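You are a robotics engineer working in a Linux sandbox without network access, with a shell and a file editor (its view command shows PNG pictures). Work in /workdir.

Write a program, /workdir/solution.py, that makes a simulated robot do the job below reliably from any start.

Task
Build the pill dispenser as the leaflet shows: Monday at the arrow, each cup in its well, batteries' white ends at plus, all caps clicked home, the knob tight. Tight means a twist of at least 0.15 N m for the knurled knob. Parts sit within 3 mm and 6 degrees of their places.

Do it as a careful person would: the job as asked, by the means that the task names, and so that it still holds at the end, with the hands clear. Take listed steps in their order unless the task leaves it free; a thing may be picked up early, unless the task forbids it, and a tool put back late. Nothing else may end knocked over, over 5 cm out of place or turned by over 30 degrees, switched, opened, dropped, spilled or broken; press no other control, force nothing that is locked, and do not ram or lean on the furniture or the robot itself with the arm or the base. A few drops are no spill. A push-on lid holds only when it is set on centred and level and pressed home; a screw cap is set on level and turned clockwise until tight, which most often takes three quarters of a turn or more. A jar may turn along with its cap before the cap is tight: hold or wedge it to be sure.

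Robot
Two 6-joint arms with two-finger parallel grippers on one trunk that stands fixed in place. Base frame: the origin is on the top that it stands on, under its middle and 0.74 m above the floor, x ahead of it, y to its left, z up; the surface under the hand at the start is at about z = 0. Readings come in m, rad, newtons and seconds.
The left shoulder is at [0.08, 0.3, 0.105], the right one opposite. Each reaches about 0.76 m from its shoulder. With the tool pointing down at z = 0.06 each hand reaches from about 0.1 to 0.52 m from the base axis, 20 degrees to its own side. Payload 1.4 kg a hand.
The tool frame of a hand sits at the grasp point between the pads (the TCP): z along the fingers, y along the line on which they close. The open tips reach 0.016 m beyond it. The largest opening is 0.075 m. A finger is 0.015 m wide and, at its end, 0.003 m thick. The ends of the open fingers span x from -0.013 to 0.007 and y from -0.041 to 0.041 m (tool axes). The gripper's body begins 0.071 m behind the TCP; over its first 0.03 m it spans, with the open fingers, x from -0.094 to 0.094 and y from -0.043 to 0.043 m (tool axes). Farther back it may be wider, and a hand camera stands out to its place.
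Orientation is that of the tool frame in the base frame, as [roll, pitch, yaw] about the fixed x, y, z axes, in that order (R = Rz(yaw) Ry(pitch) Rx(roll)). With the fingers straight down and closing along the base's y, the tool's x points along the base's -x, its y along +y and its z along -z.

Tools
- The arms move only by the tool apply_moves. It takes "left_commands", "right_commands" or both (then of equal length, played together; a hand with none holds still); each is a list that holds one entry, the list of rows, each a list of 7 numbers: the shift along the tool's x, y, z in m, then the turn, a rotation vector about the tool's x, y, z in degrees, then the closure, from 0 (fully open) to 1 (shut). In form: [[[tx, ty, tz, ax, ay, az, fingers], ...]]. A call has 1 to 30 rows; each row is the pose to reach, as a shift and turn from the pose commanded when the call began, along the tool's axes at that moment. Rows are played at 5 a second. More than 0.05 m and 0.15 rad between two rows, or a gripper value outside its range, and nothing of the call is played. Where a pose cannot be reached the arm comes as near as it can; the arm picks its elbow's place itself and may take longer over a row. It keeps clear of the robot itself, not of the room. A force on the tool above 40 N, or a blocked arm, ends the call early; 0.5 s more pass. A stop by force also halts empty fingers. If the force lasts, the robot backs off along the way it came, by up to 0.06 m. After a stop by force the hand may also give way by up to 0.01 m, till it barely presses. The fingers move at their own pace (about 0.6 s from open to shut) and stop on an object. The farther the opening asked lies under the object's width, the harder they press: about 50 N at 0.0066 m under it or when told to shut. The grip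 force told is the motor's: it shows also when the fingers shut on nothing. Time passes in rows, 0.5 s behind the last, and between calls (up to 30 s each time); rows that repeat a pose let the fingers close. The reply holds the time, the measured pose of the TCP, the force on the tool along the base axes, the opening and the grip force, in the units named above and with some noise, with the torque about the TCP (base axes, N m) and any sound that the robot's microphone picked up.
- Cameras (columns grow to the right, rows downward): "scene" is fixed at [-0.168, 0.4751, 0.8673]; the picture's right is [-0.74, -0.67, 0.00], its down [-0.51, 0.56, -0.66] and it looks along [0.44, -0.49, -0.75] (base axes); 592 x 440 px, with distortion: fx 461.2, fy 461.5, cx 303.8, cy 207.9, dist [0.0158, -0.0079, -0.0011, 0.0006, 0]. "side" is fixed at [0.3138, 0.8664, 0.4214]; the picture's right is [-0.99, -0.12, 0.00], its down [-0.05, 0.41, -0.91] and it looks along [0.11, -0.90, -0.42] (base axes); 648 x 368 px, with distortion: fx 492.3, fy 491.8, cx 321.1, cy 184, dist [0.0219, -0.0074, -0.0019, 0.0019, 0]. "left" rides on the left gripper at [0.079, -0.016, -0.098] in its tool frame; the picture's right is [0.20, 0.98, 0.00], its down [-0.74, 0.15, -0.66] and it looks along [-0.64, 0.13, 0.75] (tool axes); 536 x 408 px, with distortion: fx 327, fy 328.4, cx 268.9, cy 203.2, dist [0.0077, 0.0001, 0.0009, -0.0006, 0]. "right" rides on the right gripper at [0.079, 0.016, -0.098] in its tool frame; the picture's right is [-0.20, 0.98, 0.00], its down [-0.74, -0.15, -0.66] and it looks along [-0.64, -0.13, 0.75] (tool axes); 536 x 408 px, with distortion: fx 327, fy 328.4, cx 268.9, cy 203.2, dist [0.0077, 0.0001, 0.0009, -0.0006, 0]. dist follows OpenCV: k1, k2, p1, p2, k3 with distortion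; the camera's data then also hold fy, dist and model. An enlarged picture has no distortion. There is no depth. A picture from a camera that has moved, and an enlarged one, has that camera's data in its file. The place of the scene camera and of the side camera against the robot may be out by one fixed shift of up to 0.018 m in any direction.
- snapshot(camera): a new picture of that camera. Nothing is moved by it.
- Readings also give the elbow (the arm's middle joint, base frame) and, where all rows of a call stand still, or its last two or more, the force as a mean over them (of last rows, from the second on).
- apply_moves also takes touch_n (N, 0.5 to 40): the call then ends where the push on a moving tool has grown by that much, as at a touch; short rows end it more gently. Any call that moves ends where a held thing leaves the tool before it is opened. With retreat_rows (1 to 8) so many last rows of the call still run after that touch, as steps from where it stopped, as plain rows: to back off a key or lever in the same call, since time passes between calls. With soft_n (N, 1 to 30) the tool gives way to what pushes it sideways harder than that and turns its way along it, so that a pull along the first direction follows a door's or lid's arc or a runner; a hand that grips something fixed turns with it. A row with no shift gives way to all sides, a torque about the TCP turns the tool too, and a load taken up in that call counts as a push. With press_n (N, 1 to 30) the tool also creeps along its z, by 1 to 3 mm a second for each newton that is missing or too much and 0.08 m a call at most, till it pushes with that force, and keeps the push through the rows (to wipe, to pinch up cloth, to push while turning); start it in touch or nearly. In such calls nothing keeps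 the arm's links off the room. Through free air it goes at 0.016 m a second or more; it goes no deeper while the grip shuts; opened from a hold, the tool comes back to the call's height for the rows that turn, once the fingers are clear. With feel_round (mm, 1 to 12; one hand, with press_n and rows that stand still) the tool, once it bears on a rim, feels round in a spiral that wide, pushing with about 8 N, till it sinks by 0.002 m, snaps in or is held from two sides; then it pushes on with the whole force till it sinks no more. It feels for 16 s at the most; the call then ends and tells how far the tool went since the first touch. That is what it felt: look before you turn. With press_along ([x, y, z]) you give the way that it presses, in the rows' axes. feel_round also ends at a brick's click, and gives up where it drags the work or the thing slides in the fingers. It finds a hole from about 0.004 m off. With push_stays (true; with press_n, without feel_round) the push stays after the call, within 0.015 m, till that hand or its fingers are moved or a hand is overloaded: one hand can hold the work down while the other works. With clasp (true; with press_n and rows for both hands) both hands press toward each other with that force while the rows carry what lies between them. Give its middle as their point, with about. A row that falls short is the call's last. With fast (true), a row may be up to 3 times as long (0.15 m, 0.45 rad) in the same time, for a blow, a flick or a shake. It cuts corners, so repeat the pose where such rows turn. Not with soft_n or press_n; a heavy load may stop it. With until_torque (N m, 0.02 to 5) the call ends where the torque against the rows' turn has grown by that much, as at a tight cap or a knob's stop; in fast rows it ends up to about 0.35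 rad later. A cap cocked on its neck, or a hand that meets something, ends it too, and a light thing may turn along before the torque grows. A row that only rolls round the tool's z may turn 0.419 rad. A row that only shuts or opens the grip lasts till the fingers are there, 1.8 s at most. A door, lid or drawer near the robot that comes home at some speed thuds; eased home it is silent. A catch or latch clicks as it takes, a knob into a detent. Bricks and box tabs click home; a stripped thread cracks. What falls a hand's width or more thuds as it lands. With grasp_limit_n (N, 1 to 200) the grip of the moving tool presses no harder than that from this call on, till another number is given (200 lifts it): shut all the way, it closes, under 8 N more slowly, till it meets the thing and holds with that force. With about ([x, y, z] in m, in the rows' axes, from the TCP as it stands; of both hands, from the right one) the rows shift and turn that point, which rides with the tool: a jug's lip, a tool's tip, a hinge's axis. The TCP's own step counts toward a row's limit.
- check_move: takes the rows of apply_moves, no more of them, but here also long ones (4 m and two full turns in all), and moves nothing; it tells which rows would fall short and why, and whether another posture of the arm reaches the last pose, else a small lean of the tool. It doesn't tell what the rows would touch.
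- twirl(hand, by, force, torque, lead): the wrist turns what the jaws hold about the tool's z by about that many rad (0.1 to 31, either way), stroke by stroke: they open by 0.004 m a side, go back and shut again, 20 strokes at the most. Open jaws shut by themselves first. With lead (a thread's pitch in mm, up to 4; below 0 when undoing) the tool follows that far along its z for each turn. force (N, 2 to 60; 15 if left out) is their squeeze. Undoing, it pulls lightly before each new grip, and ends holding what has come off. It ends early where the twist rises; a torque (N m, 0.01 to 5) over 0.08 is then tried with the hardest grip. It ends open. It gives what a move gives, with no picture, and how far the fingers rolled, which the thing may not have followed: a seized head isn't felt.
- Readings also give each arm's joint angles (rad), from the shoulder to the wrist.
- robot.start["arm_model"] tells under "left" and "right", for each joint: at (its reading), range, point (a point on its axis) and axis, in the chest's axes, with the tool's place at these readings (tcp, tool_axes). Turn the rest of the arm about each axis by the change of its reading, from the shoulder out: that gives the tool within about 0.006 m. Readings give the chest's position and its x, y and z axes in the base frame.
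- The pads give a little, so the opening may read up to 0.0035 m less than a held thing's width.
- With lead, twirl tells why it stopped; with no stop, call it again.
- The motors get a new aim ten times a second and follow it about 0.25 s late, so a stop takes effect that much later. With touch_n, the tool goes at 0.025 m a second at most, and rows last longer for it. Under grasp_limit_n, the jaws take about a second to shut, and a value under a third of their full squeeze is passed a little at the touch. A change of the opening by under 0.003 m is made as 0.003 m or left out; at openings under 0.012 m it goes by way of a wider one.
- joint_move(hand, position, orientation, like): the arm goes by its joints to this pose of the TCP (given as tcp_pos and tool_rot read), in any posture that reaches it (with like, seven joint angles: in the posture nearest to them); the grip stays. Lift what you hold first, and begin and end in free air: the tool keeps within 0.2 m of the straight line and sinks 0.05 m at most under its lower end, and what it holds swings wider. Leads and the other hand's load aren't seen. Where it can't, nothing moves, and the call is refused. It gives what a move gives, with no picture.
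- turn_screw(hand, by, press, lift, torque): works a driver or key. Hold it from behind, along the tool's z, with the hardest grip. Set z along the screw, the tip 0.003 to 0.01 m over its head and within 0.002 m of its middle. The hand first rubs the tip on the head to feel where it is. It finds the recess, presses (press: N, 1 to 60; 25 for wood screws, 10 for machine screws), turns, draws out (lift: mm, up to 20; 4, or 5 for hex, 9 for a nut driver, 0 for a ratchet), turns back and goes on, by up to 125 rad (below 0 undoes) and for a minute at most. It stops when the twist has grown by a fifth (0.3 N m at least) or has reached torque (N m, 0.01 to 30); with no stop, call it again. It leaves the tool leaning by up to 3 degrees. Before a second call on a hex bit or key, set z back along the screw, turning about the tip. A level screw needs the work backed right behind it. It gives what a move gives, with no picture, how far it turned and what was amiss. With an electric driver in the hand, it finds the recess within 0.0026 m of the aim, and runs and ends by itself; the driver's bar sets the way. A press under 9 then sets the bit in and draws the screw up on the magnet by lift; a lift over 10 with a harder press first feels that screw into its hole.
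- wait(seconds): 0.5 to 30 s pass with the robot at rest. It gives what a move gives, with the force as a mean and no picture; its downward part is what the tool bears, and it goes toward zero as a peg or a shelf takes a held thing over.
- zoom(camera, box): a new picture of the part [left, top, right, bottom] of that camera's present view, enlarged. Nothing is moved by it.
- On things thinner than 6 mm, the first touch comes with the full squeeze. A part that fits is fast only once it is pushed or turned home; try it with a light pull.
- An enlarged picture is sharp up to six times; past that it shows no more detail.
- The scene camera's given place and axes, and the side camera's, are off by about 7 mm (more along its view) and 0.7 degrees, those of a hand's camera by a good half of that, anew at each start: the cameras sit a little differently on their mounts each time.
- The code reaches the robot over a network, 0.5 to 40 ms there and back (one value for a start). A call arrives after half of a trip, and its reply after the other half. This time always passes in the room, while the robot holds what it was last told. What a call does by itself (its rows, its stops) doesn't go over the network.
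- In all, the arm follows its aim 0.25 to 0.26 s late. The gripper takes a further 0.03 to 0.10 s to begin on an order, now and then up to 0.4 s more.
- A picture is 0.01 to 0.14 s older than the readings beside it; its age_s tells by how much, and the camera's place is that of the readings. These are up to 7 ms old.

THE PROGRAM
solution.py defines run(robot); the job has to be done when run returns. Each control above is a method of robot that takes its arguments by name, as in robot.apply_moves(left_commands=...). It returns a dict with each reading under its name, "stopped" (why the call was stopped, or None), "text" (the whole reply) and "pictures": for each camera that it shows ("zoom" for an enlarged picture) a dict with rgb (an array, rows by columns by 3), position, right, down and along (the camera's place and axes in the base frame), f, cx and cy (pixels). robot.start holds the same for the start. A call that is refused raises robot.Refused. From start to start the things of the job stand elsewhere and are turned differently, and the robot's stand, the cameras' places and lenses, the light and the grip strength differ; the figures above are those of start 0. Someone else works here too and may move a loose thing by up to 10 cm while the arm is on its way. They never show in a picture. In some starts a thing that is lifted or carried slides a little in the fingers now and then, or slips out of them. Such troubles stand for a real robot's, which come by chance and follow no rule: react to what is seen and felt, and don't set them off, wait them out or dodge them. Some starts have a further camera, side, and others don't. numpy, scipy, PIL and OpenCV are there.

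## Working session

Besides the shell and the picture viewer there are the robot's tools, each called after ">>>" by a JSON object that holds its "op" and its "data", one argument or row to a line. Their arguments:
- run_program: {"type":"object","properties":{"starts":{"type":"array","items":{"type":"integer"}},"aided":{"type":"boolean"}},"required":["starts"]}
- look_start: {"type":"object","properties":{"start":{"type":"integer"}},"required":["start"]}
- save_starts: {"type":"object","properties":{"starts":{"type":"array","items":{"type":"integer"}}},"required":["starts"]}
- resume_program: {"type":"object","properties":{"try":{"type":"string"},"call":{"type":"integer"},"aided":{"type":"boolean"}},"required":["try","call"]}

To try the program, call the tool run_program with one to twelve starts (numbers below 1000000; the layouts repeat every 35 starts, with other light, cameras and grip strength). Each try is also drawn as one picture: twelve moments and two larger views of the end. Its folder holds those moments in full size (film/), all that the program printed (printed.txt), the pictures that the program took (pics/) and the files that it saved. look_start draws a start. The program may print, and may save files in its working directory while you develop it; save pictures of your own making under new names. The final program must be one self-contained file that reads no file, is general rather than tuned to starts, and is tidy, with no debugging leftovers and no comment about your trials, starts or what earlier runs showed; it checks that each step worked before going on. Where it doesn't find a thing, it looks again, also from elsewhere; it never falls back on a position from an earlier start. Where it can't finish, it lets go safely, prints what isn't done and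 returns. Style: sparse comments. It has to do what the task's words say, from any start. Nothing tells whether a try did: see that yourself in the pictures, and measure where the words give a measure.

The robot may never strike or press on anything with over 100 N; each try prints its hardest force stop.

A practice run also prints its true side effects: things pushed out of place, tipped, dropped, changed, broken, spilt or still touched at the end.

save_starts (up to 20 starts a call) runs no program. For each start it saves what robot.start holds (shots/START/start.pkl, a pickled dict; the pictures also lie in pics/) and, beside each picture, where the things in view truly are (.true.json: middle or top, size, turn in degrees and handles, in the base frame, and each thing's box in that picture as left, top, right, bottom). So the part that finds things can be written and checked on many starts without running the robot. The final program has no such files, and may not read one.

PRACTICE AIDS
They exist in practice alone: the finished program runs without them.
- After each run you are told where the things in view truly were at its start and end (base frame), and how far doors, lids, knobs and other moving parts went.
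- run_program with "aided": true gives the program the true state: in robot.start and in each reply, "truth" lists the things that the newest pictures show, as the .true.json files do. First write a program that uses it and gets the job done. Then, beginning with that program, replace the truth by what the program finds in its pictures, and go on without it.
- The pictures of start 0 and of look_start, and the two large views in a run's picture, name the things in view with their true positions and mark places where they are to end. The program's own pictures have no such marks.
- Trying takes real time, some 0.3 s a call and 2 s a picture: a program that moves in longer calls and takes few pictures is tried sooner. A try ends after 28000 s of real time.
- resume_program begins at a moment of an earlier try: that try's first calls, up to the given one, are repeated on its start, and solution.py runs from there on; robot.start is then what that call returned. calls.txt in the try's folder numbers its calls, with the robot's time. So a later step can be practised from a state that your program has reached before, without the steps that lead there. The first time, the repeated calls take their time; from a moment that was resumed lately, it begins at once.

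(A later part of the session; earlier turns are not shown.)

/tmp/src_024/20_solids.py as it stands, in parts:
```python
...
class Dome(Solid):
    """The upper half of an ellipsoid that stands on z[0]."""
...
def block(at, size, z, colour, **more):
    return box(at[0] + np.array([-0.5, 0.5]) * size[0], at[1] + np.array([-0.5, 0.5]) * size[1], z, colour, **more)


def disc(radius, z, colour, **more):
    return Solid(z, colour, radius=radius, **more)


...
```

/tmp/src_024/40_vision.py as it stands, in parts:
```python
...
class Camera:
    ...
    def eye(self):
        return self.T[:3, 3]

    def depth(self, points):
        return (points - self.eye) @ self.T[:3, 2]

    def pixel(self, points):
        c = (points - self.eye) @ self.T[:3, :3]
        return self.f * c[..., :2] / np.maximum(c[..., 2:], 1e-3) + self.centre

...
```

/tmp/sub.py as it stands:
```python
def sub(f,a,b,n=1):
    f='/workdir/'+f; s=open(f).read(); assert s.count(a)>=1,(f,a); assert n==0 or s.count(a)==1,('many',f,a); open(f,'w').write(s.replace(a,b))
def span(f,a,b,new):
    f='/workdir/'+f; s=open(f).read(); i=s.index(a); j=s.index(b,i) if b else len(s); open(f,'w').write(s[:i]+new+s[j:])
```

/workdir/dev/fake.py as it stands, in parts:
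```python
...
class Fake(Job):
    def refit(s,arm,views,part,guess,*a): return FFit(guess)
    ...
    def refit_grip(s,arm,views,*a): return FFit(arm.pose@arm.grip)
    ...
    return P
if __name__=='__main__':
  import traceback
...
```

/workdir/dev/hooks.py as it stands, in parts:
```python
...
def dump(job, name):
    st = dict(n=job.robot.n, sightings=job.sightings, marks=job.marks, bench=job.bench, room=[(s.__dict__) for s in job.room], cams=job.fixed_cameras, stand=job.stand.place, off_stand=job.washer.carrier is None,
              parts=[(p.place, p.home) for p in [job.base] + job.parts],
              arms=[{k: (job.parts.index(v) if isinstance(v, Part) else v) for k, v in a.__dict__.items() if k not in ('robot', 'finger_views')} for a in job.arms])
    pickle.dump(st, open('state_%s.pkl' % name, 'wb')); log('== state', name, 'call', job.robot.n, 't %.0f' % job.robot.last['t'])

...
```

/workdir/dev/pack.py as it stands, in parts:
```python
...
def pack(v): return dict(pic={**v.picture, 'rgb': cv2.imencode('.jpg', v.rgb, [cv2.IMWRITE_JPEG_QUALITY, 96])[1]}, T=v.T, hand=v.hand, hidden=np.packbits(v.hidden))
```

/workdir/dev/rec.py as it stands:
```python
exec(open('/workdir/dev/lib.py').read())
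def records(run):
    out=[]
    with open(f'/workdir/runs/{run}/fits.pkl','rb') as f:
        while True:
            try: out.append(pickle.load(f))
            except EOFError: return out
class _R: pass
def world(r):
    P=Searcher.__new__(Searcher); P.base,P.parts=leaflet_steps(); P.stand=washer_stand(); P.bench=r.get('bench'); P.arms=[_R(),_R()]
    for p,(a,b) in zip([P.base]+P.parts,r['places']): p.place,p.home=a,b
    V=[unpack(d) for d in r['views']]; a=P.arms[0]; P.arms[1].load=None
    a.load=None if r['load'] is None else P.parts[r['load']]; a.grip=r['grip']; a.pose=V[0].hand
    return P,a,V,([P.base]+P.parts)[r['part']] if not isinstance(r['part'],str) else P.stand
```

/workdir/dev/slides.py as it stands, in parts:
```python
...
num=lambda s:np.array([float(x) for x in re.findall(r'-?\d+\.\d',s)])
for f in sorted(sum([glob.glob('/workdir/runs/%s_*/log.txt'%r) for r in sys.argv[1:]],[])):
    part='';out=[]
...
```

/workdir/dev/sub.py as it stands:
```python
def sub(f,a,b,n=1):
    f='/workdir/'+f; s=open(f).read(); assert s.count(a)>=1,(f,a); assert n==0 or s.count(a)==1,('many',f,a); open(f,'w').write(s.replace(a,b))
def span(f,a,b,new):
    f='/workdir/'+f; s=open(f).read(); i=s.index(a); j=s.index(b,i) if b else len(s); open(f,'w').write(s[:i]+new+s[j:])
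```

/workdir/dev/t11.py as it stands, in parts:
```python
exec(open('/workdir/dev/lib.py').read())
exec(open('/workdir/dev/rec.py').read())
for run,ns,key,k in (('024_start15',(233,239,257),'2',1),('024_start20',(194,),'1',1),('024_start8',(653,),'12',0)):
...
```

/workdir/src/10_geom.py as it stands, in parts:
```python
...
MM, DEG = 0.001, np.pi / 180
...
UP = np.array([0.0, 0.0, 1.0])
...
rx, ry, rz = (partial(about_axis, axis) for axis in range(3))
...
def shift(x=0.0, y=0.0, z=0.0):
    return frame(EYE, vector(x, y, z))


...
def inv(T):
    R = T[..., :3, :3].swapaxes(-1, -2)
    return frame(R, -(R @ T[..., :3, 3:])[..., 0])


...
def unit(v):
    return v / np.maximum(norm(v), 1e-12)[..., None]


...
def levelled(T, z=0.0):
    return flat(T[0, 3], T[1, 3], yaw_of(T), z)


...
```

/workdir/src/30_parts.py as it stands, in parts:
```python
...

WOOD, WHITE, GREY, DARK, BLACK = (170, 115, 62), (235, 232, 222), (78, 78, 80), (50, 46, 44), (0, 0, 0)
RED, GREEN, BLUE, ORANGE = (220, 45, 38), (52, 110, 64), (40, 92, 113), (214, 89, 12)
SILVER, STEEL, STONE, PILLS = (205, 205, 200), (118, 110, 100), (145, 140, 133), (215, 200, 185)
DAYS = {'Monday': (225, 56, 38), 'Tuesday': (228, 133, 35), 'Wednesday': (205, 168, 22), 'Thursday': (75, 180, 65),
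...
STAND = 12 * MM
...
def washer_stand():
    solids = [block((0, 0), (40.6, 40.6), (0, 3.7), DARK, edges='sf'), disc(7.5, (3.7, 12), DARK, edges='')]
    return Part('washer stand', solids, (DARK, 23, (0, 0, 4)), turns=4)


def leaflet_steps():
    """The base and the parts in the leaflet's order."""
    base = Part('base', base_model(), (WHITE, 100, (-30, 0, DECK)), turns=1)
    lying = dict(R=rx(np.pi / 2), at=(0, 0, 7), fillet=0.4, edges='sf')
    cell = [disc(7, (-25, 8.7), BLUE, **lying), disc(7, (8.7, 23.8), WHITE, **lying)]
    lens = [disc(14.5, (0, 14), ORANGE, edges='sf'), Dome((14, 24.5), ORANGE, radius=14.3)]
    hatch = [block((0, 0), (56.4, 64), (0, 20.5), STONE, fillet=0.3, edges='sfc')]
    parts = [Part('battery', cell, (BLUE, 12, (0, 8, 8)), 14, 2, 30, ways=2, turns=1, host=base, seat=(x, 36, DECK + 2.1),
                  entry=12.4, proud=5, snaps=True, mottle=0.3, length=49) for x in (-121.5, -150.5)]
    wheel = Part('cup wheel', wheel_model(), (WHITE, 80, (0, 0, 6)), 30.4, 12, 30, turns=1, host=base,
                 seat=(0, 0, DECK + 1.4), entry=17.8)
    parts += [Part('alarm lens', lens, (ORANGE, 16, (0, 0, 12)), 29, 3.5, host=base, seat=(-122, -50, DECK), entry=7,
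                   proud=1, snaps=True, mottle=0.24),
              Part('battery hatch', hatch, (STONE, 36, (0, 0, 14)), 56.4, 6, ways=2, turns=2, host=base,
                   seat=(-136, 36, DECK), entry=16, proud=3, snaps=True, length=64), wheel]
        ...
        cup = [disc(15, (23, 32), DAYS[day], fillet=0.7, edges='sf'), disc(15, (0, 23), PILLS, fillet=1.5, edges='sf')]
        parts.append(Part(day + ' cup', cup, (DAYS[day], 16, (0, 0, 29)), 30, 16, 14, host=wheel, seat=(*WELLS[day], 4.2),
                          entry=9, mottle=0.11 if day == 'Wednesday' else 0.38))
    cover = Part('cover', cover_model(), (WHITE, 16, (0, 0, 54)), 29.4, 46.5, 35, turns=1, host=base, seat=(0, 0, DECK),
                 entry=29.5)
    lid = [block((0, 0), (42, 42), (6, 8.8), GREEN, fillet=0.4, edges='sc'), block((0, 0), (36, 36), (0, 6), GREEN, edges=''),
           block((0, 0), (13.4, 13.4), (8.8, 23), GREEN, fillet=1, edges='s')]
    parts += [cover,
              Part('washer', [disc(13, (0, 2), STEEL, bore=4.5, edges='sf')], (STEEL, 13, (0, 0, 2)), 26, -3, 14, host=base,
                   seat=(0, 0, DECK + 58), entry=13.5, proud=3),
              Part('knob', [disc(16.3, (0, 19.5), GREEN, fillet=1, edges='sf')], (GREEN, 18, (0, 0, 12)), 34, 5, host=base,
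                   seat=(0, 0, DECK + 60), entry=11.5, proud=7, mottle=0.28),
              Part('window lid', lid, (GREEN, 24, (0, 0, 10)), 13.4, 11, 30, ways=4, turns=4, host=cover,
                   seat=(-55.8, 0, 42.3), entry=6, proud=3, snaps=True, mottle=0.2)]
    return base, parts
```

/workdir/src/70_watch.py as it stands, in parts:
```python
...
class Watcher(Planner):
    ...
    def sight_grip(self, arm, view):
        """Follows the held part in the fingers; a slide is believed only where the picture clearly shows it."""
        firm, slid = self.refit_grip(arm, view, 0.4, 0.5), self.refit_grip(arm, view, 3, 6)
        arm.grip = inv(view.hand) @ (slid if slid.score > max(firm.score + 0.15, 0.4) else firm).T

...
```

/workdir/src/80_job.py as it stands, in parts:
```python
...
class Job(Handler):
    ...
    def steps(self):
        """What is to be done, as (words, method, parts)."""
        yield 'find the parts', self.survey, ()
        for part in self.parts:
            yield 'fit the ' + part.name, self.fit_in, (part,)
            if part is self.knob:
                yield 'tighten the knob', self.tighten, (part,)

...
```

```bash
cd /workdir; cat dev/pack.py; cat > dev/replay.py <<'EOF'
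"""Replays the chain of fits of recorded episodes with the present models."""
exec(open('/workdir/dev/rec.py').read())
exec(open('/workdir/dev/pack.py').read()) if 'unpack' not in globals() else None
def episodes(prefixes):
    out=[]
    for d in sorted(sum([glob.glob('/workdir/runs/%s_*'%p) for p in prefixes],[])):
        if not os.path.exists(d+'/fits.pkl'): continue
        R=records(os.path.basename(d))
        for i,r in enumerate(R):
            if r['kind']=='refit' and r['args'][1]==6 and len(r['views'])==1 and i+6<len(R):
                e=R[i:i+7]
                if [x['kind'] for x in e]==['refit']*3+['grip','refit']*2 and e[1]['args'][1]==2.1 and e[2]['args'][1]==0.3 and e[6]['rel'] is not None and e[4]['rel'] is not None:
                    out.append((os.path.basename(d),e))
    return out
def setup(r):
    P,a,V,part=world(r); P.washer=P.parts[13]; P.cover=P.parts[12]; P.knob=P.parts[14]; P.stand.place=r['stand']
    if not r['off_stand']: P.washer.carrier=P.stand
    return P,a,V,part
def replay(e,tweak=None,show=None):
    def S(r):
        x=setup(r)
        if tweak: tweak(x[0])
        return x
    P,a,V,thing=S(e[0]); f1=P.refit(a,V,thing,*e[0]['args'])
    P,a,V2,thing=S(e[1]); g=levelled(f1.T,f1.T[2,3]); f2=P.refit(a,V2,thing,g,*e[1]['args'][1:])
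    P,a,V3,part=S(e[2]); pose=levelled(f2.T,f2.T[2,3])@(shift(z=STAND) if thing.name=='washer stand' else np.eye(4)); v=V3[0]
    pose=shift(*-(inv(v.hand)@pose)[1,3]*v.hand[:3,1])@pose
    f3=P.refit(a,V3,part,pose,*e[2]['args'][1:]); grip=inv(v.hand)@f3.T; errs=[]; scores=[f1.score,f2.score,f3.score]; ims=[(V[0],f1),(V2[0],f2),(v,f3)]
    for g,b in (e[3:5],e[5:7]):
        P,a,V,part=S(g); a.grip=grip; f=P.refit_grip(a,V[0],0.4,0.5); P.sight_grip(a,V[0]); grip=a.grip; scores.append(f.score); ims.append((V[0],f))
        P,a,V,host=S(b); a.grip=grip; h=P.refit(a,V,host,*b['args']); scores.append(h.score); ims.append((V[-1],h))
        seen=V[-1].hand@grip; true=h.T@b['rel']; d=(seen-true)[:3,3]; ray=unit(seen[:3,3]-V[-1].eye); fw=unit(ray*[1,1,0])
        errs.append([d@fw,d@np.cross(UP,fw),d[2]])
    if show: return ims
    return np.r_[f1.T[2,3],f2.T[2,3],np.ravel(errs)]/MM,np.array(scores)
def kind(e):
    k=e[2]['part']; return {1:'battery',2:'battery',3:'lens',4:'hatch',5:'wheel',13:'cover',14:'washer',15:'knob',16:'lid'}.get(k,'cup')
def table(E,tweak=None,each=False):
    r=[replay(e,tweak) for _,e in E]; X=np.array([x for x,_ in r]); Sc=np.array([s for _,s in r])
    if each:
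        for (n,e),x,s in zip(E,X,Sc): print('   ',n,e[0]['n'],x.round(1),s.round(2))
    return X,Sc
if __name__=='__main__':
    E=episodes(sys.argv[1].split(','))
    for k in sys.argv[2].split(','):
        X,Sc=table([x for x in E if kind(x[1])==k][:40],each=len(sys.argv)>3)
        print('%-8s n%d z1 z2 | fwd side z | fwd side z'%(k,len(X)),X.mean(0).round(1),'sd',X.std(0).round(1),Sc.mean(0).round(2),flush=True)
EOF
export OMP_NUM_THREADS=1 OPENBLAS_NUM_THREADS=1; time python dev/replay.py 031 washer,knob,lid 1;  python dev/replay.py 031 battery,lens,hatch,wheel,cup,cover
```

```text
T0 = time.time()
def pack(v): return dict(pic={**v.picture, 'rgb': cv2.imencode('.jpg', v.rgb, [cv2.IMWRITE_JPEG_QUALITY, 96])[1]}, T=v.T, hand=v.hand, hidden=np.packbits(v.hidden))
    031_start35 1355 [-7.4 -4.1  3.5  0.1 -1.5  4.8  0.7 -3. ] [0.61 0.53 0.66 0.46 0.31 0.29 0.31]
    031_start39 1398 [-3.4 -1.5  3.7 -0.4 -1.1  3.3 -0.9 -1. ] [0.65 0.61 0.47 0.39 0.33 0.33 0.3 ]
    031_start40 1114 [-4.6 -3.4  3.9 -1.  -2.8  3.6 -1.  -3. ] [0.65 0.62 0.76 0.43 0.33 0.44 0.29]
    031_start41 1202 [-7.1 -3.8  2.   0.8  0.2  2.8  1.3 -0.3] [0.59 0.49 0.45 0.38 0.31 0.26 0.3 ]
    031_start42 1661 [-4.3 -2.7  3.8  0.9 -1.9  3.7  0.3 -2. ] [0.63 0.57 0.5  0.44 0.34 0.4  0.32]
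    031_start44 1960 [-4.2 -3.6  1.7  0.3 -1.7  3.1  0.5 -0.5] [0.63 0.55 0.36 0.3  0.31 0.27 0.29]
    031_start48 1330 [-6.5 -4.   3.5 -0.5 -1.4  3.3 -0.2 -2.1] [0.67 0.62 0.59 0.49 0.29 0.29 0.28]
    031_start50 1235 [-3.4 -1.8  3.  -0.1 -2.3  2.9 -0.4 -1.8] [0.74 0.69 0.63 0.35 0.31 0.22 0.31]
    031_start52 1300 [-4.3 -3.1  4.1  1.  -1.5  1.8  1.1  0.3] [0.63 0.62 0.49 0.31 0.27 0.27 0.24]
    031_start53 1255 [-5.8 -4.6  3.4  0.3 -3.   5.4  0.5 -4.3] [0.59 0.6  0.7  0.44 0.33 0.27 0.31]
washer   n10 z1 z2 | fwd side z | fwd side z [-5.1 -3.3  3.3  0.1 -1.7  3.5  0.2 -1.8] sd [1.4 1.  0.8 0.6 0.9 1.  0.7 1.3] [0.64 0.59 0.56 0.4  0.31 0.3  0.3 ]
    031_start39 1530 [-2.2 -2.5  2.1  0.2 -1.4  1.8 -0.8 -1.3] [0.64 0.42 0.42 0.55 0.32 0.49 0.31]
knob     n1 z1 z2 | fwd side z | fwd side z [-2.2 -2.5  2.1  0.2 -1.4  1.8 -0.8 -1.3] sd [0. 0. 0. 0. 0. 0. 0. 0.] [0.64 0.42 0.42 0.55 0.32 0.49 0.31]
    031_start35 1844 [4.5 4.4 0.3 0.1 0.5 0.2 0.3 0.4] [0.8  0.72 0.7  0.49 0.54 0.55 0.51]
    031_start39 1733 [-0.2  0.1  1.  -0.9 -1.1  1.6 -0.6 -1. ] [0.77 0.73 0.76 0.54 0.5  0.61 0.53]
    031_start41 1629 [ 4.7  6.   1.6  0.2 -0.2  0.6  0.5  0.5] [0.86 0.71 0.71 0.49 0.54 0.52 0.51]
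    031_start50 1548 [ 0.2  0.4  2.2 -0.4 -0.8  2.5 -0.1 -0.3] [0.78 0.65 0.61 0.62 0.57 0.67 0.56]
lid      n4 z1 z2 | fwd side z | fwd side z [ 2.3  2.7  1.3 -0.2 -0.4  1.2  0.  -0.1] sd [2.3 2.5 0.7 0.4 0.6 0.9 0.4 0.6] [0.8  0.7  0.69 0.54 0.54 0.59 0.53]
battery  n22 z1 z2 | fwd side z | fwd side z [ 2.8  3.2 -1.2 -0.1  1.8 -1.3 -0.   2. ] sd [2.3 2.  0.7 0.6 0.6 0.6 0.3 0.6] [0.73 0.59 0.55 0.58 0.82 0.67 0.78]
lens     n11 z1 z2 | fwd side z | fwd side z [1.5 2.1 0.4 0.1 0.5 0.4 0.1 0.8] sd [2.9 2.9 0.8 0.5 1.  0.7 0.4 0.9] [0.78 0.67 0.58 0.67 0.82 0.59 0.79]
hatch    n11 z1 z2 | fwd side z | fwd side z [ 2.4  2.3 -0.3 -0.2  0.8 -0.5 -0.2  1.1] sd [2.  1.6 0.3 0.6 0.7 0.4 0.4 0.3] [0.66 0.55 0.52 0.64 0.81 0.7  0.83]
wheel    n11 z1 z2 | fwd side z | fwd side z [ 0.1  0.5  0.1 -0.2  0.5  0.3 -0.  -0. ] sd [2.  2.5 1.1 1.8 1.  0.7 0.5 0.6] [0.79 0.77 0.76 0.78 0.33 0.77 0.78]
cup      n40 z1 z2 | fwd side z | fwd side z [ 0.   0.1 -0.3 -0.1  0.7 -0.4  0.1  0.6] sd [2.1 2.2 1.  0.6 0.8 1.1 0.6 0.8] [0.67 0.59 0.46 0.52 0.74 0.47 0.67]
cover    n11 z1 z2 | fwd side z | fwd side z [-0.1 -0.  -0.7 -0.2  2.5 -0.7 -0.1  1.4] sd [1.7 1.7 0.7 0.5 0.7 0.4 0.6 0.6] [0.56 0.54 0.55 0.51 0.48 0.48 0.44]
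real	0m27.127s
user	0m25.980s
sys	0m0.903s
```

```bash
cd /workdir; cat > /tmp/w.py <<'EOF'
exec(open('/workdir/dev/replay.py').read().split("if __name__")[0])
E=[x for x in episodes(['031']) if kind(x[1])=='washer']
ims=[]
for n,e in E[:6]:
    for k in (1,5):
        P,a,V,part=setup(e[k]); v=V[0]
        T=e[k]['T']@(shift(z=STAND) if k==1 else np.eye(4)); c=v.pixel(T[:3,3]); r=v.f*0.024/v.depth(T[:3,3])*(1.3 if k==1 else 0.75)
        M=np.array([[390/(2*r),0,195-c[0]*390/(2*r)],[0,390/(2*r),195-c[1]*390/(2*r)]])
        ims.append(cv2.warpAffine(v.rgb[:,:,::-1],M,(390,390),flags=cv2.INTER_CUBIC))
im=np.vstack([np.hstack(ims[i:i+4]) for i in (0,4,8)]); cv2.imwrite('/workdir/v/a.png',(255*(im/255.)**0.7).astype(np.uint8))
EOF
python /tmp/w.py
```

```text
(no output)
```

View /workdir/v/a.png

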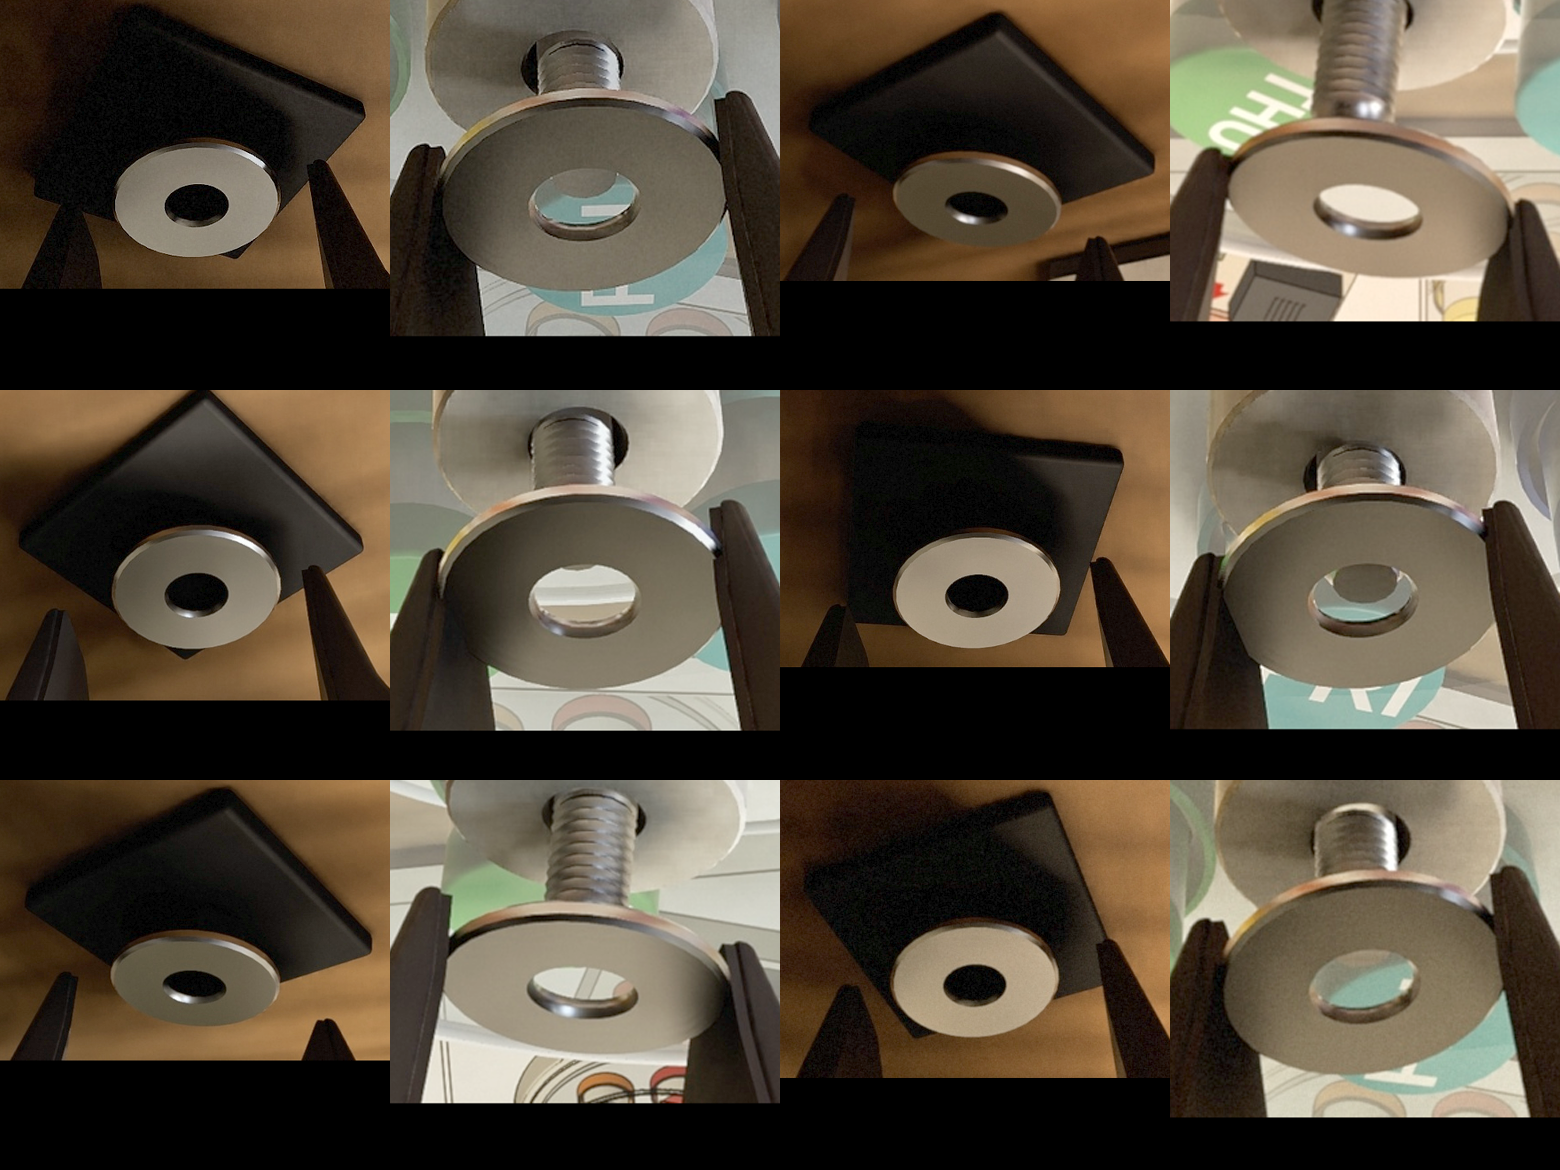

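```bash
cd /workdir; cat > dev/tune.py <<'EOF'
exec(open('/workdir/dev/replay.py').read().split("if __name__")[0])
def prepare(e):
    S=[setup(r) for r in e]
    truth=[]
    for k in (4,6):
        P,a,V,host=S[k]; truth.append(P.refit(a,V,host,*e[k]['args']).T@e[k]['rel'])
    return e,S,truth
def chain(ep,build):
    e,S,truth=ep
    for P,a,V,p in S: build(P,([P.base]+P.parts)[e[2]['part']])
    P,a,V,thing=S[0]; f1=P.refit(a,V,thing,*e[0]['args'])
    P,a,V,thing=S[1]; f2=P.refit(a,V,thing,levelled(f1.T,f1.T[2,3]),*e[1]['args'][1:])
    P,a,V,part=S[2]; pose=levelled(f2.T,f2.T[2,3])@(shift(z=STAND) if thing.name=='washer stand' else np.eye(4)); v=V[0]
    pose=shift(*-(inv(v.hand)@pose)[1,3]*v.hand[:3,1])@pose
    f3=P.refit(a,V,part,pose,*e[2]['args'][1:]); grip=inv(v.hand)@f3.T; errs=[]; sc=[f1.score,f2.score,f3.score]
    for k,true in zip((3,5),truth):
        P,a,V,part=S[k]; a.grip=grip; firm,slid=P.refit_grip(a,V[0],0.4,0.5),P.refit_grip(a,V[0],3,6)
        grip=inv(V[0].hand)@(slid if slid.score>max(firm.score+0.15,0.4) else firm).T; sc.append(firm.score)
        for T in (V[0].hand@grip,slid.T):
            d=(T-true)[:3,3]; fw=unit((true[:3,3]-V[0].eye)*[1,1,0]); errs+=[d@fw,d[2]]
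    return np.r_[f1.T[2,3],f2.T[2,3],errs]/MM,np.array(sc)
def evaluate(EP,build,say=None):
    r=[chain(ep,build) for ep in EP]; X=np.array([x for x,_ in r]); Sc=np.array([s for _,s in r])
    loss=-Sc.mean()+0.03*np.minimum(X[:,[2,3,6,7]]**2,9).mean()+0.006*np.minimum(X[:,[4,5,8,9]]**2,9).mean()+0.002*X[:,1].mean()**2
    if say is not None: print(say,'loss %.3f'%loss,'z1 z2|firm|loose|firm|loose',X.mean(0).round(1),'sd',X.std(0).round(1),Sc.mean(0).round(2),flush=True)
    return loss
def descend(EP,make,x,steps,rounds=3):
    x=dict(x); best=evaluate(EP,make(**x),x); steps=dict(steps)
    for _ in range(rounds):
        for k in steps:
            moved=False
            for sgn in (1,-1):
                while True:
                    y={**x,k:round(x[k]+sgn*steps[k],3)}
                    if y[k]<0: break
                    l=evaluate(EP,make(**y))
                    if l<best-1e-4: x,best,moved=y,l,True
                    else: break
                if moved: break
            if not moved: steps[k]/=2
        evaluate(EP,make(**x),x)
    return x
def load_kind(k,n=14,runs=('031',)):
    E=[e for _,e in episodes(runs) if kind(e)==k]
    return [prepare(E[i]) for i in np.unique(np.linspace(0,len(E)-1,n).astype(int))]
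EOF
cat > /tmp/tw.py <<'EOF'
exec(open('/workdir/dev/tune.py').read())
EP=load_kind('washer'); var=sys.argv[1]
def make(R,b,f,S,t,fs,k=1):
    def build(P,part):
        if var=='top': part.solids=[disc(R*k,(1.9,2),(150,140,125),bore=b*k,edges='s')]
        else: part.solids=[disc(R*k,(0,2),(150,140,125),bore=b*k,fillet=f,edges=var)]
        P.stand.solids=[block((0,0),(S*k,S*k),(0,t),(35,32,30),fillet=fs,edges='sf'),disc(7.5,(3.7,12),(25,22,20),edges='')]
    return build
st=dict(k=0.01,R=0.15,b=0.15,f=0.25,S=0.4,t=0.5,fs=0.4)
if var=='top': del st['f']
descend(EP,make,dict(R=12.5 if var=='top' else 12.9,b=5.05 if var=='top' else 4.6,f=0.7,S=40,t=4,fs=1,k=1),st)
EOF
export OMP_NUM_THREADS=1 OPENBLAS_NUM_THREADS=1; (timeout 570 python /tmp/tw.py top > /tmp/t1.txt 2>&1 &); timeout 570 python /tmp/tw.py sf; cat /tmp/t1.txt
```

```text
{'R': 12.9, 'b': 4.6, 'f': 0.7, 'S': 40, 't': 4, 'fs': 1, 'k': 1} loss -0.557 z1 z2|firm|loose|firm|loose [-0.8 -0.6 -0.1  0.9 -0.4  1.4 -0.   0.7 -0.   1. ] sd [1.  1.  0.5 0.6 1.  1.  0.5 0.5 0.5 0.9] [0.76 0.67 0.58 0.51 0.41]
{'R': 13.05, 'b': 4.6, 'f': 0.7, 'S': 40, 't': 4, 'fs': 1, 'k': 1} loss -0.565 z1 z2|firm|loose|firm|loose [-1.2 -0.8  0.4  0.5  0.   1.1  0.4  0.3  0.4  0.6] sd [1.1 1.  0.3 0.7 1.  1.1 0.4 0.6 0.5 0.9] [0.75 0.66 0.62 0.5  0.4 ]
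{'R': 13.05, 'b': 4.675, 'f': 0.7, 'S': 40, 't': 4, 'fs': 1, 'k': 1} loss -0.567 z1 z2|firm|loose|firm|loose [-1.2 -0.8  0.4  0.6  0.2  1.   0.3  0.3  0.5  0.6] sd [1.1 1.1 0.4 0.7 1.  1.1 0.4 0.6 0.5 0.9] [0.76 0.66 0.61 0.51 0.41]
{'R': 13.05, 'b': 4.675, 'f': 0.7, 'S': 40, 't': 3.875, 'fs': 1, 'k': 1} loss -0.569 z1 z2|firm|loose|firm|loose [-1.  -0.7  0.3  0.6  0.1  1.1  0.3  0.4  0.4  0.6] sd [1.1 1.1 0.4 0.7 1.  1.1 0.4 0.6 0.6 0.9] [0.76 0.67 0.61 0.51 0.41]
{'R': 12.5, 'b': 5.05, 'f': 0.7, 'S': 40, 't': 4, 'fs': 1, 'k': 1} loss -0.570 z1 z2|firm|loose|firm|loose [-0.3 -0.3 -0.1  0.9 -0.1  1.   0.2  0.5 -0.2  0.8] sd [1.  0.8 1.  1.1 1.1 1.2 0.8 1.  1.7 1.6] [0.73 0.68 0.65 0.61 0.41]
{'R': 12.65, 'b': 4.9, 'f': 0.7, 'S': 40, 't': 4, 'fs': 1, 'k': 1} loss -0.615 z1 z2|firm|loose|firm|loose [-0.6 -0.6  0.2  0.6 -0.2  0.9  0.2  0.4  0.1  0.4] sd [1.  0.9 0.8 0.8 1.  1.1 0.5 0.9 0.6 1. ] [0.76 0.72 0.68 0.63 0.43]
{'R': 12.8, 'b': 4.75, 'f': 0.7, 'S': 40, 't': 4, 'fs': 1, 'k': 1} loss -0.623 z1 z2|firm|loose|firm|loose [-0.9 -0.8  0.2  0.4 -0.1  0.7  0.2  0.2  0.2  0.2] sd [1.1 0.9 0.7 0.8 1.  1.1 0.5 0.8 0.5 0.9] [0.78 0.73 0.66 0.63 0.44]
{'R': 12.8, 'b': 4.75, 'f': 0.7, 'S': 40, 't': 4, 'fs': 1, 'k': 1} loss -0.623 z1 z2|firm|loose|firm|loose [-0.9 -0.8  0.2  0.4 -0.1  0.7  0.2  0.2  0.2  0.2] sd [1.1 0.9 0.7 0.8 1.  1.1 0.5 0.8 0.5 0.9] [0.78 0.73 0.66 0.63 0.44]
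```

```bash
cd /workdir; cat > /tmp/tb.py <<'EOF'
exec(open('/workdir/dev/tune.py').read())
var=sys.argv[1]; EP=load_kind(var,16 if var=='battery' else 11)
if var=='battery':
    def make(k,R,a,m,b,f):
        def build(P,part):
            lying=dict(R=rx(np.pi/2),at=(0,0,7),fillet=f,edges='sf'); part.solids=[disc(R*k,(-a*k,m*k),BLUE,**lying),disc(R*k,(m*k,b*k),WHITE,**lying)]
        return build
    descend(EP,make,dict(k=1.015,R=7,a=25,m=8.7,b=23.8,f=0.4),dict(k=0.01,R=0.15,a=0.4,m=0.4,b=0.4,f=0.3))
if var=='hatch':
    def make(k,W,L,H,f):
        def build(P,part): part.solids=[block((0,0),(W*k,L*k),(0,H*k),STONE,fillet=f,edges='sfc')]
        return build
    descend(EP,make,dict(k=1.005,W=56.4,L=64,H=20.5,f=0.3),dict(k=0.004,W=0.3,L=0.3,H=0.3,f=0.3),2)
if var=='lens':
    def make(k,R,h,H,R2):
        def build(P,part): part.solids=[disc(R*k,(0,h*k),ORANGE,edges='sf'),Dome((h*k,H*k),ORANGE,radius=R2*k)]
        return build
    descend(EP,make,dict(k=1.0,R=14.5,h=14,H=24.5,R2=14.3),dict(k=0.006,R=0.15,h=0.5,H=0.3,R2=0.15),2)
EOF
export OMP_NUM_THREADS=1 OPENBLAS_NUM_THREADS=1; (timeout 570 python /tmp/tb.py battery > /tmp/t1.txt 2>&1 &); timeout 270 python /tmp/tb.py hatch; timeout 280 python /tmp/tb.py lens;  cat /tmp/t1.txt
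```

```text
{'k': 1.005, 'W': 56.4, 'L': 64, 'H': 20.5, 'f': 0.3} loss -0.591 z1 z2|firm|loose|firm|loose [ 1.7  1.7 -0.   0.3  0.   0.3 -0.1  0.6 -0.1  0.6] sd [2.4 2.  0.5 0.8 0.4 0.6 0.3 0.3 0.4 0.3] [0.66 0.55 0.52 0.63 0.7 ]
{'k': 1.009, 'W': 56.7, 'L': 64, 'H': 20.5, 'f': 0.3} loss -0.596 z1 z2|firm|loose|firm|loose [ 0.5  0.9  0.6 -0.4  0.6 -0.4  0.5 -0.1  0.6 -0.2] sd [2.4 2.  0.5 0.7 0.5 0.5 0.4 0.3 0.5 0.3] [0.66 0.55 0.53 0.64 0.69]
{'k': 1.005, 'W': 56.7, 'L': 64, 'H': 20.65, 'f': 0.45} loss -0.601 z1 z2|firm|loose|firm|loose [1.2 1.4 0.2 0.  0.2 0.  0.1 0.3 0.2 0.2] sd [2.4 2.  0.5 0.7 0.5 0.5 0.3 0.3 0.5 0.3] [0.66 0.55 0.53 0.64 0.7 ]
{'k': 1.0, 'R': 14.5, 'h': 14, 'H': 24.5, 'R2': 14.3} loss -0.608 z1 z2|firm|loose|firm|loose [1.5 2.1 0.4 0.5 1.1 0.2 0.4 0.8 0.9 0.8] sd [2.9 2.9 0.8 1.  0.9 0.9 0.7 0.9 0.9 1. ] [0.78 0.67 0.58 0.67 0.59]
{'k': 1.0, 'R': 14.35, 'h': 15.0, 'H': 24.5, 'R2': 14.3} loss -0.643 z1 z2|firm|loose|firm|loose [ 0.8  1.8  0.5  0.1  0.9 -0.2  0.4  0.3  0.7  0.4] sd [2.8 2.7 0.7 1.1 0.7 1.  0.7 1.  0.7 0.8] [0.82 0.71 0.58 0.68 0.62]
{'k': 1.0, 'R': 14.35, 'h': 15.0, 'H': 24.5, 'R2': 14.3} loss -0.643 z1 z2|firm|loose|firm|loose [ 0.8  1.8  0.5  0.1  0.9 -0.2  0.4  0.3  0.7  0.4] sd [2.8 2.7 0.7 1.1 0.7 1.  0.7 1.  0.7 0.8] [0.82 0.71 0.58 0.68 0.62]
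{'k': 1.015, 'R': 7, 'a': 25, 'm': 8.7, 'b': 23.8, 'f': 0.4} loss -0.607 z1 z2|firm|loose|firm|loose [ 0.5  1.3  0.2  0.2  0.2  0.3  0.1  0.4 -0.3  1. ] sd [2.3 2.1 0.7 0.6 1.1 0.7 0.5 0.6 0.8 0.8] [0.74 0.61 0.58 0.58 0.64]
{'k': 1.015, 'R': 7.15, 'a': 24.6, 'm': 8.7, 'b': 23.8, 'f': 0.4} loss -0.628 z1 z2|firm|loose|firm|loose [ 0.9  1.5  0.1  0.1  0.5 -0.   0.2  0.2  0.2  0.5] sd [2.1 1.9 0.6 0.6 0.9 0.7 0.8 0.6 1.  0.6] [0.73 0.63 0.61 0.61 0.67]
{'k': 1.015, 'R': 7.15, 'a': 24.6, 'm': 8.9, 'b': 24.0, 'f': 0.4} loss -0.630 z1 z2|firm|loose|firm|loose [ 0.6  1.3  0.4 -0.1  0.6 -0.2  0.4  0.1  0.4  0.2] sd [2.  1.9 0.6 0.6 0.8 0.7 0.8 0.6 1.  0.7] [0.73 0.63 0.61 0.62 0.67]
```

```bash
cd /workdir; cat > /tmp/ed.py <<'EOF'
exec(open('/workdir/dev/sub.py').read())
f='src/30_parts.py'
sub(f,"cell = [disc(7, (-25, 8.7), BLUE, **lying), disc(7, (8.7, 23.8), WHITE, **lying)]","cell = [disc(7.25, (-25, 8.9), BLUE, **lying), disc(7.25, (8.9, 24.2), WHITE, **lying)]")
sub(f,"lens = [disc(14.5, (0, 14), ORANGE, edges='sf'), Dome((14, 24.5), ORANGE, radius=14.3)]","lens = [disc(14.35, (0, 15), ORANGE, edges='sf'), Dome((15, 24.5), ORANGE, radius=14.3)]")
sub(f,"block((0, 0), (56.4, 64), (0, 20.5), STONE, fillet=0.3, edges='sfc')","block((0, 0), (57, 64.3), (0, 20.75), STONE, fillet=0.45, edges='sfc')")
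sub(f,"[block((0, 0), (40.6, 40.6), (0, 3.7), DARK, edges='sf'), disc(7.5, (3.7, 12), DARK, edges='')]","[block((0, 0), (40, 40), (0, 4), SOOT, fillet=1, edges='sf'), disc(7.5, (4, 12), SOOT, edges='')]")
sub(f,"[disc(13, (0, 2), STEEL, bore=4.5, edges='sf')]","[disc(12.8, (1.9, 2), STEEL, bore=4.75, edges='s')]")
sub(f,"(118, 110, 100), (145, 140, 133), (215, 200, 185)","(150, 140, 125), (145, 140, 133), (215, 200, 185)")
sub(f,"DARK, BLACK = (170, 115, 62), (235, 232, 222), (78, 78, 80), (50, 46, 44), (0, 0, 0)","DARK, SOOT, BLACK = (170, 115, 62), (235, 232, 222), (78, 78, 80), (50, 46, 44), (35, 32, 30), (0, 0, 0)")
sub('dev/replay.py'," and e[6]['rel'] is not None and e[4]['rel'] is not None:"," and (e[2]['part']==15 or e[6]['rel'] is not None and e[4]['rel'] is not None):")
sub('dev/tune.py',"truth.append(P.refit(a,V,host,*e[k]['args']).T@e[k]['rel'])","truth.append(None if e[k]['rel'] is None else P.refit(a,V,host,*e[k]['args']).T@e[k]['rel'])")
sub('dev/tune.py',"            d=(T-true)[:3,3]; fw=unit((true[:3,3]-V[0].eye)*[1,1,0]);","            d=(T-(V[0].hand@grip if true is None else true))[:3,3]; fw=unit((T[:3,3]-V[0].eye)*[1,1,0]);")
EOF
python /tmp/ed.py; cat > /tmp/tb.py <<'EOF'
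exec(open('/workdir/dev/tune.py').read())
var=sys.argv[1]; EP=load_kind(var,24 if var=='cup' else 11); print(len(EP))
if var=='knob':
    def make(k,R,H,f):
        def build(P,part): part.solids=[disc(R*k,(0,H*k),GREEN,fillet=f,edges='sf')]
        return build
    descend(EP,make,dict(k=0.99,R=16.3,H=19.5,f=1),dict(k=0.006,R=0.15,H=0.4,f=0.4),3)
if var=='lid':
    def make(k,S,a,b,s,H):
        def build(P,part): part.solids=[block((0,0),(S*k,S*k),(a*k,b*k),GREEN,fillet=0.4,edges='sc'),block((0,0),(36,36),(0,6),GREEN,edges=''),block((0,0),(s*k,s*k),(b*k,H*k),GREEN,fillet=1,edges='s')]
        return build
    descend(EP,make,dict(k=1.0,S=42,a=6,b=8.8,s=13.4,H=23),dict(k=0.005,S=0.3,a=0.3,b=0.3,s=0.3,H=0.4),2)
if var=='cup':
    def make(k,R,R2,h,H,f,f2):
        def build(P,part): part.solids=[disc(R*k,(h*k,H*k),part.patch[0],fillet=f,edges='sf'),disc(R2*k,(0,h*k),PILLS,fillet=f2,edges='sf')]
        return build
    descend(EP,make,dict(k=1.0,R=15,R2=15,h=23,H=32,f=0.7,f2=1.5),dict(k=0.005,R=0.1,R2=0.2,h=0.4,H=0.3,f=0.3,f2=0.6),2)
EOF
export OMP_NUM_THREADS=1 OPENBLAS_NUM_THREADS=1; (timeout 570 python /tmp/tb.py cup > /tmp/t1.txt 2>&1 &); timeout 270 python /tmp/tb.py knob; timeout 280 python /tmp/tb.py lid;  cat /tmp/t1.txt; grep -h -A8 '"knurled knob"' shots/4/pics/*.true.json | tr -d ' \n' | grep -o '"knurledknob".\{100\}' | head -2
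```

```text
5
{'k': 0.99, 'R': 16.3, 'H': 19.5, 'f': 1} loss -0.542 z1 z2|firm|loose|firm|loose [ 0.4 -1.2  0.1 -0.1  0.4 -0.6  0.  -0.1 -0.1 -0. ] sd [2.8 3.4 0.2 0.3 1.4 1.3 0.1 0.2 0.3 0.3] [0.67 0.51 0.51 0.55 0.53]
{'k': 0.984, 'R': 16.6, 'H': 19.1, 'f': 1} loss -0.566 z1 z2|firm|loose|firm|loose [ 0.2 -0.8 -0.   0.   0.4 -0.5 -0.1  0.  -0.5  0.2] sd [2.8 3.2 0.1 0.  1.4 1.3 0.2 0.  0.7 0.3] [0.68 0.54 0.51 0.59 0.55]
{'k': 0.984, 'R': 16.75, 'H': 19.1, 'f': 1} loss -0.566 z1 z2|firm|loose|firm|loose [-0.8 -1.3  0.1 -0.1  0.6 -0.6  0.  -0.  -0.2  0.1] sd [2.7 3.1 0.2 0.1 1.3 1.2 0.  0.1 0.4 0.2] [0.69 0.54 0.5  0.59 0.55]
{'k': 0.981, 'R': 16.75, 'H': 19.1, 'f': 1} loss -0.567 z1 z2|firm|loose|firm|loose [-0.3 -1.   0.  -0.   0.5 -0.6 -0.1 -0.  -0.3  0.1] sd [2.7 3.2 0.1 0.  1.3 1.2 0.1 0.  0.6 0.2] [0.68 0.55 0.51 0.59 0.55]
4
{'k': 1.0, 'S': 42, 'a': 6, 'b': 8.8, 's': 13.4, 'H': 23} loss -0.601 z1 z2|firm|loose|firm|loose [ 2.3  2.7  1.3 -0.4  1.5 -0.6  1.2 -0.1  0.9 -0.3] sd [2.3 2.5 0.7 0.6 0.5 0.8 0.9 0.6 1.1 0.6] [0.8  0.7  0.69 0.54 0.59]
{'k': 0.995, 'S': 42, 'a': 7.2, 'b': 9.1, 's': 13.4, 'H': 23} loss -0.627 z1 z2|firm|loose|firm|loose [ 2.8  3.1  0.8 -0.1  1.  -0.4  0.7  0.1  0.7  0. ] sd [2.3 2.5 0.7 0.6 0.5 0.7 1.  0.6 0.9 0.7] [0.81 0.72 0.71 0.54 0.61]
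{'k': 0.995, 'S': 42, 'a': 8.1, 'b': 9.1, 's': 13.4, 'H': 23} loss -0.630 z1 z2|firm|loose|firm|loose [ 2.9  3.1  0.7 -0.1  1.  -0.4  0.7  0.1  0.5 -0. ] sd [2.3 2.5 0.7 0.6 0.5 0.7 1.  0.6 1.1 0.6] [0.81 0.72 0.71 0.53 0.61]
24
{'k': 1.0, 'R': 15, 'R2': 15, 'h': 23, 'H': 32, 'f': 0.7, 'f2': 1.5} loss -0.507 z1 z2|firm|loose|firm|loose [-0.2 -0.2 -0.2  0.8  1.   0.1 -0.5  0.5 -2.   1.5] sd [2.1 2.  0.7 0.8 0.9 0.7 0.7 0.7 2.3 1.3] [0.68 0.59 0.47 0.52 0.46]
{'k': 1.015, 'R': 7.075, 'a': 24.8, 'm': 8.9, 'b': 24.0, 'f': 0.4} loss -0.632 z1 z2|firm|loose|firm|loose [ 0.4  1.2  0.2  0.1  0.4 -0.   0.2  0.3  0.2  0.5] sd [2.3 2.3 0.6 0.5 0.9 0.7 0.6 0.6 0.7 0.7] [0.75 0.62 0.6  0.6  0.68]
```

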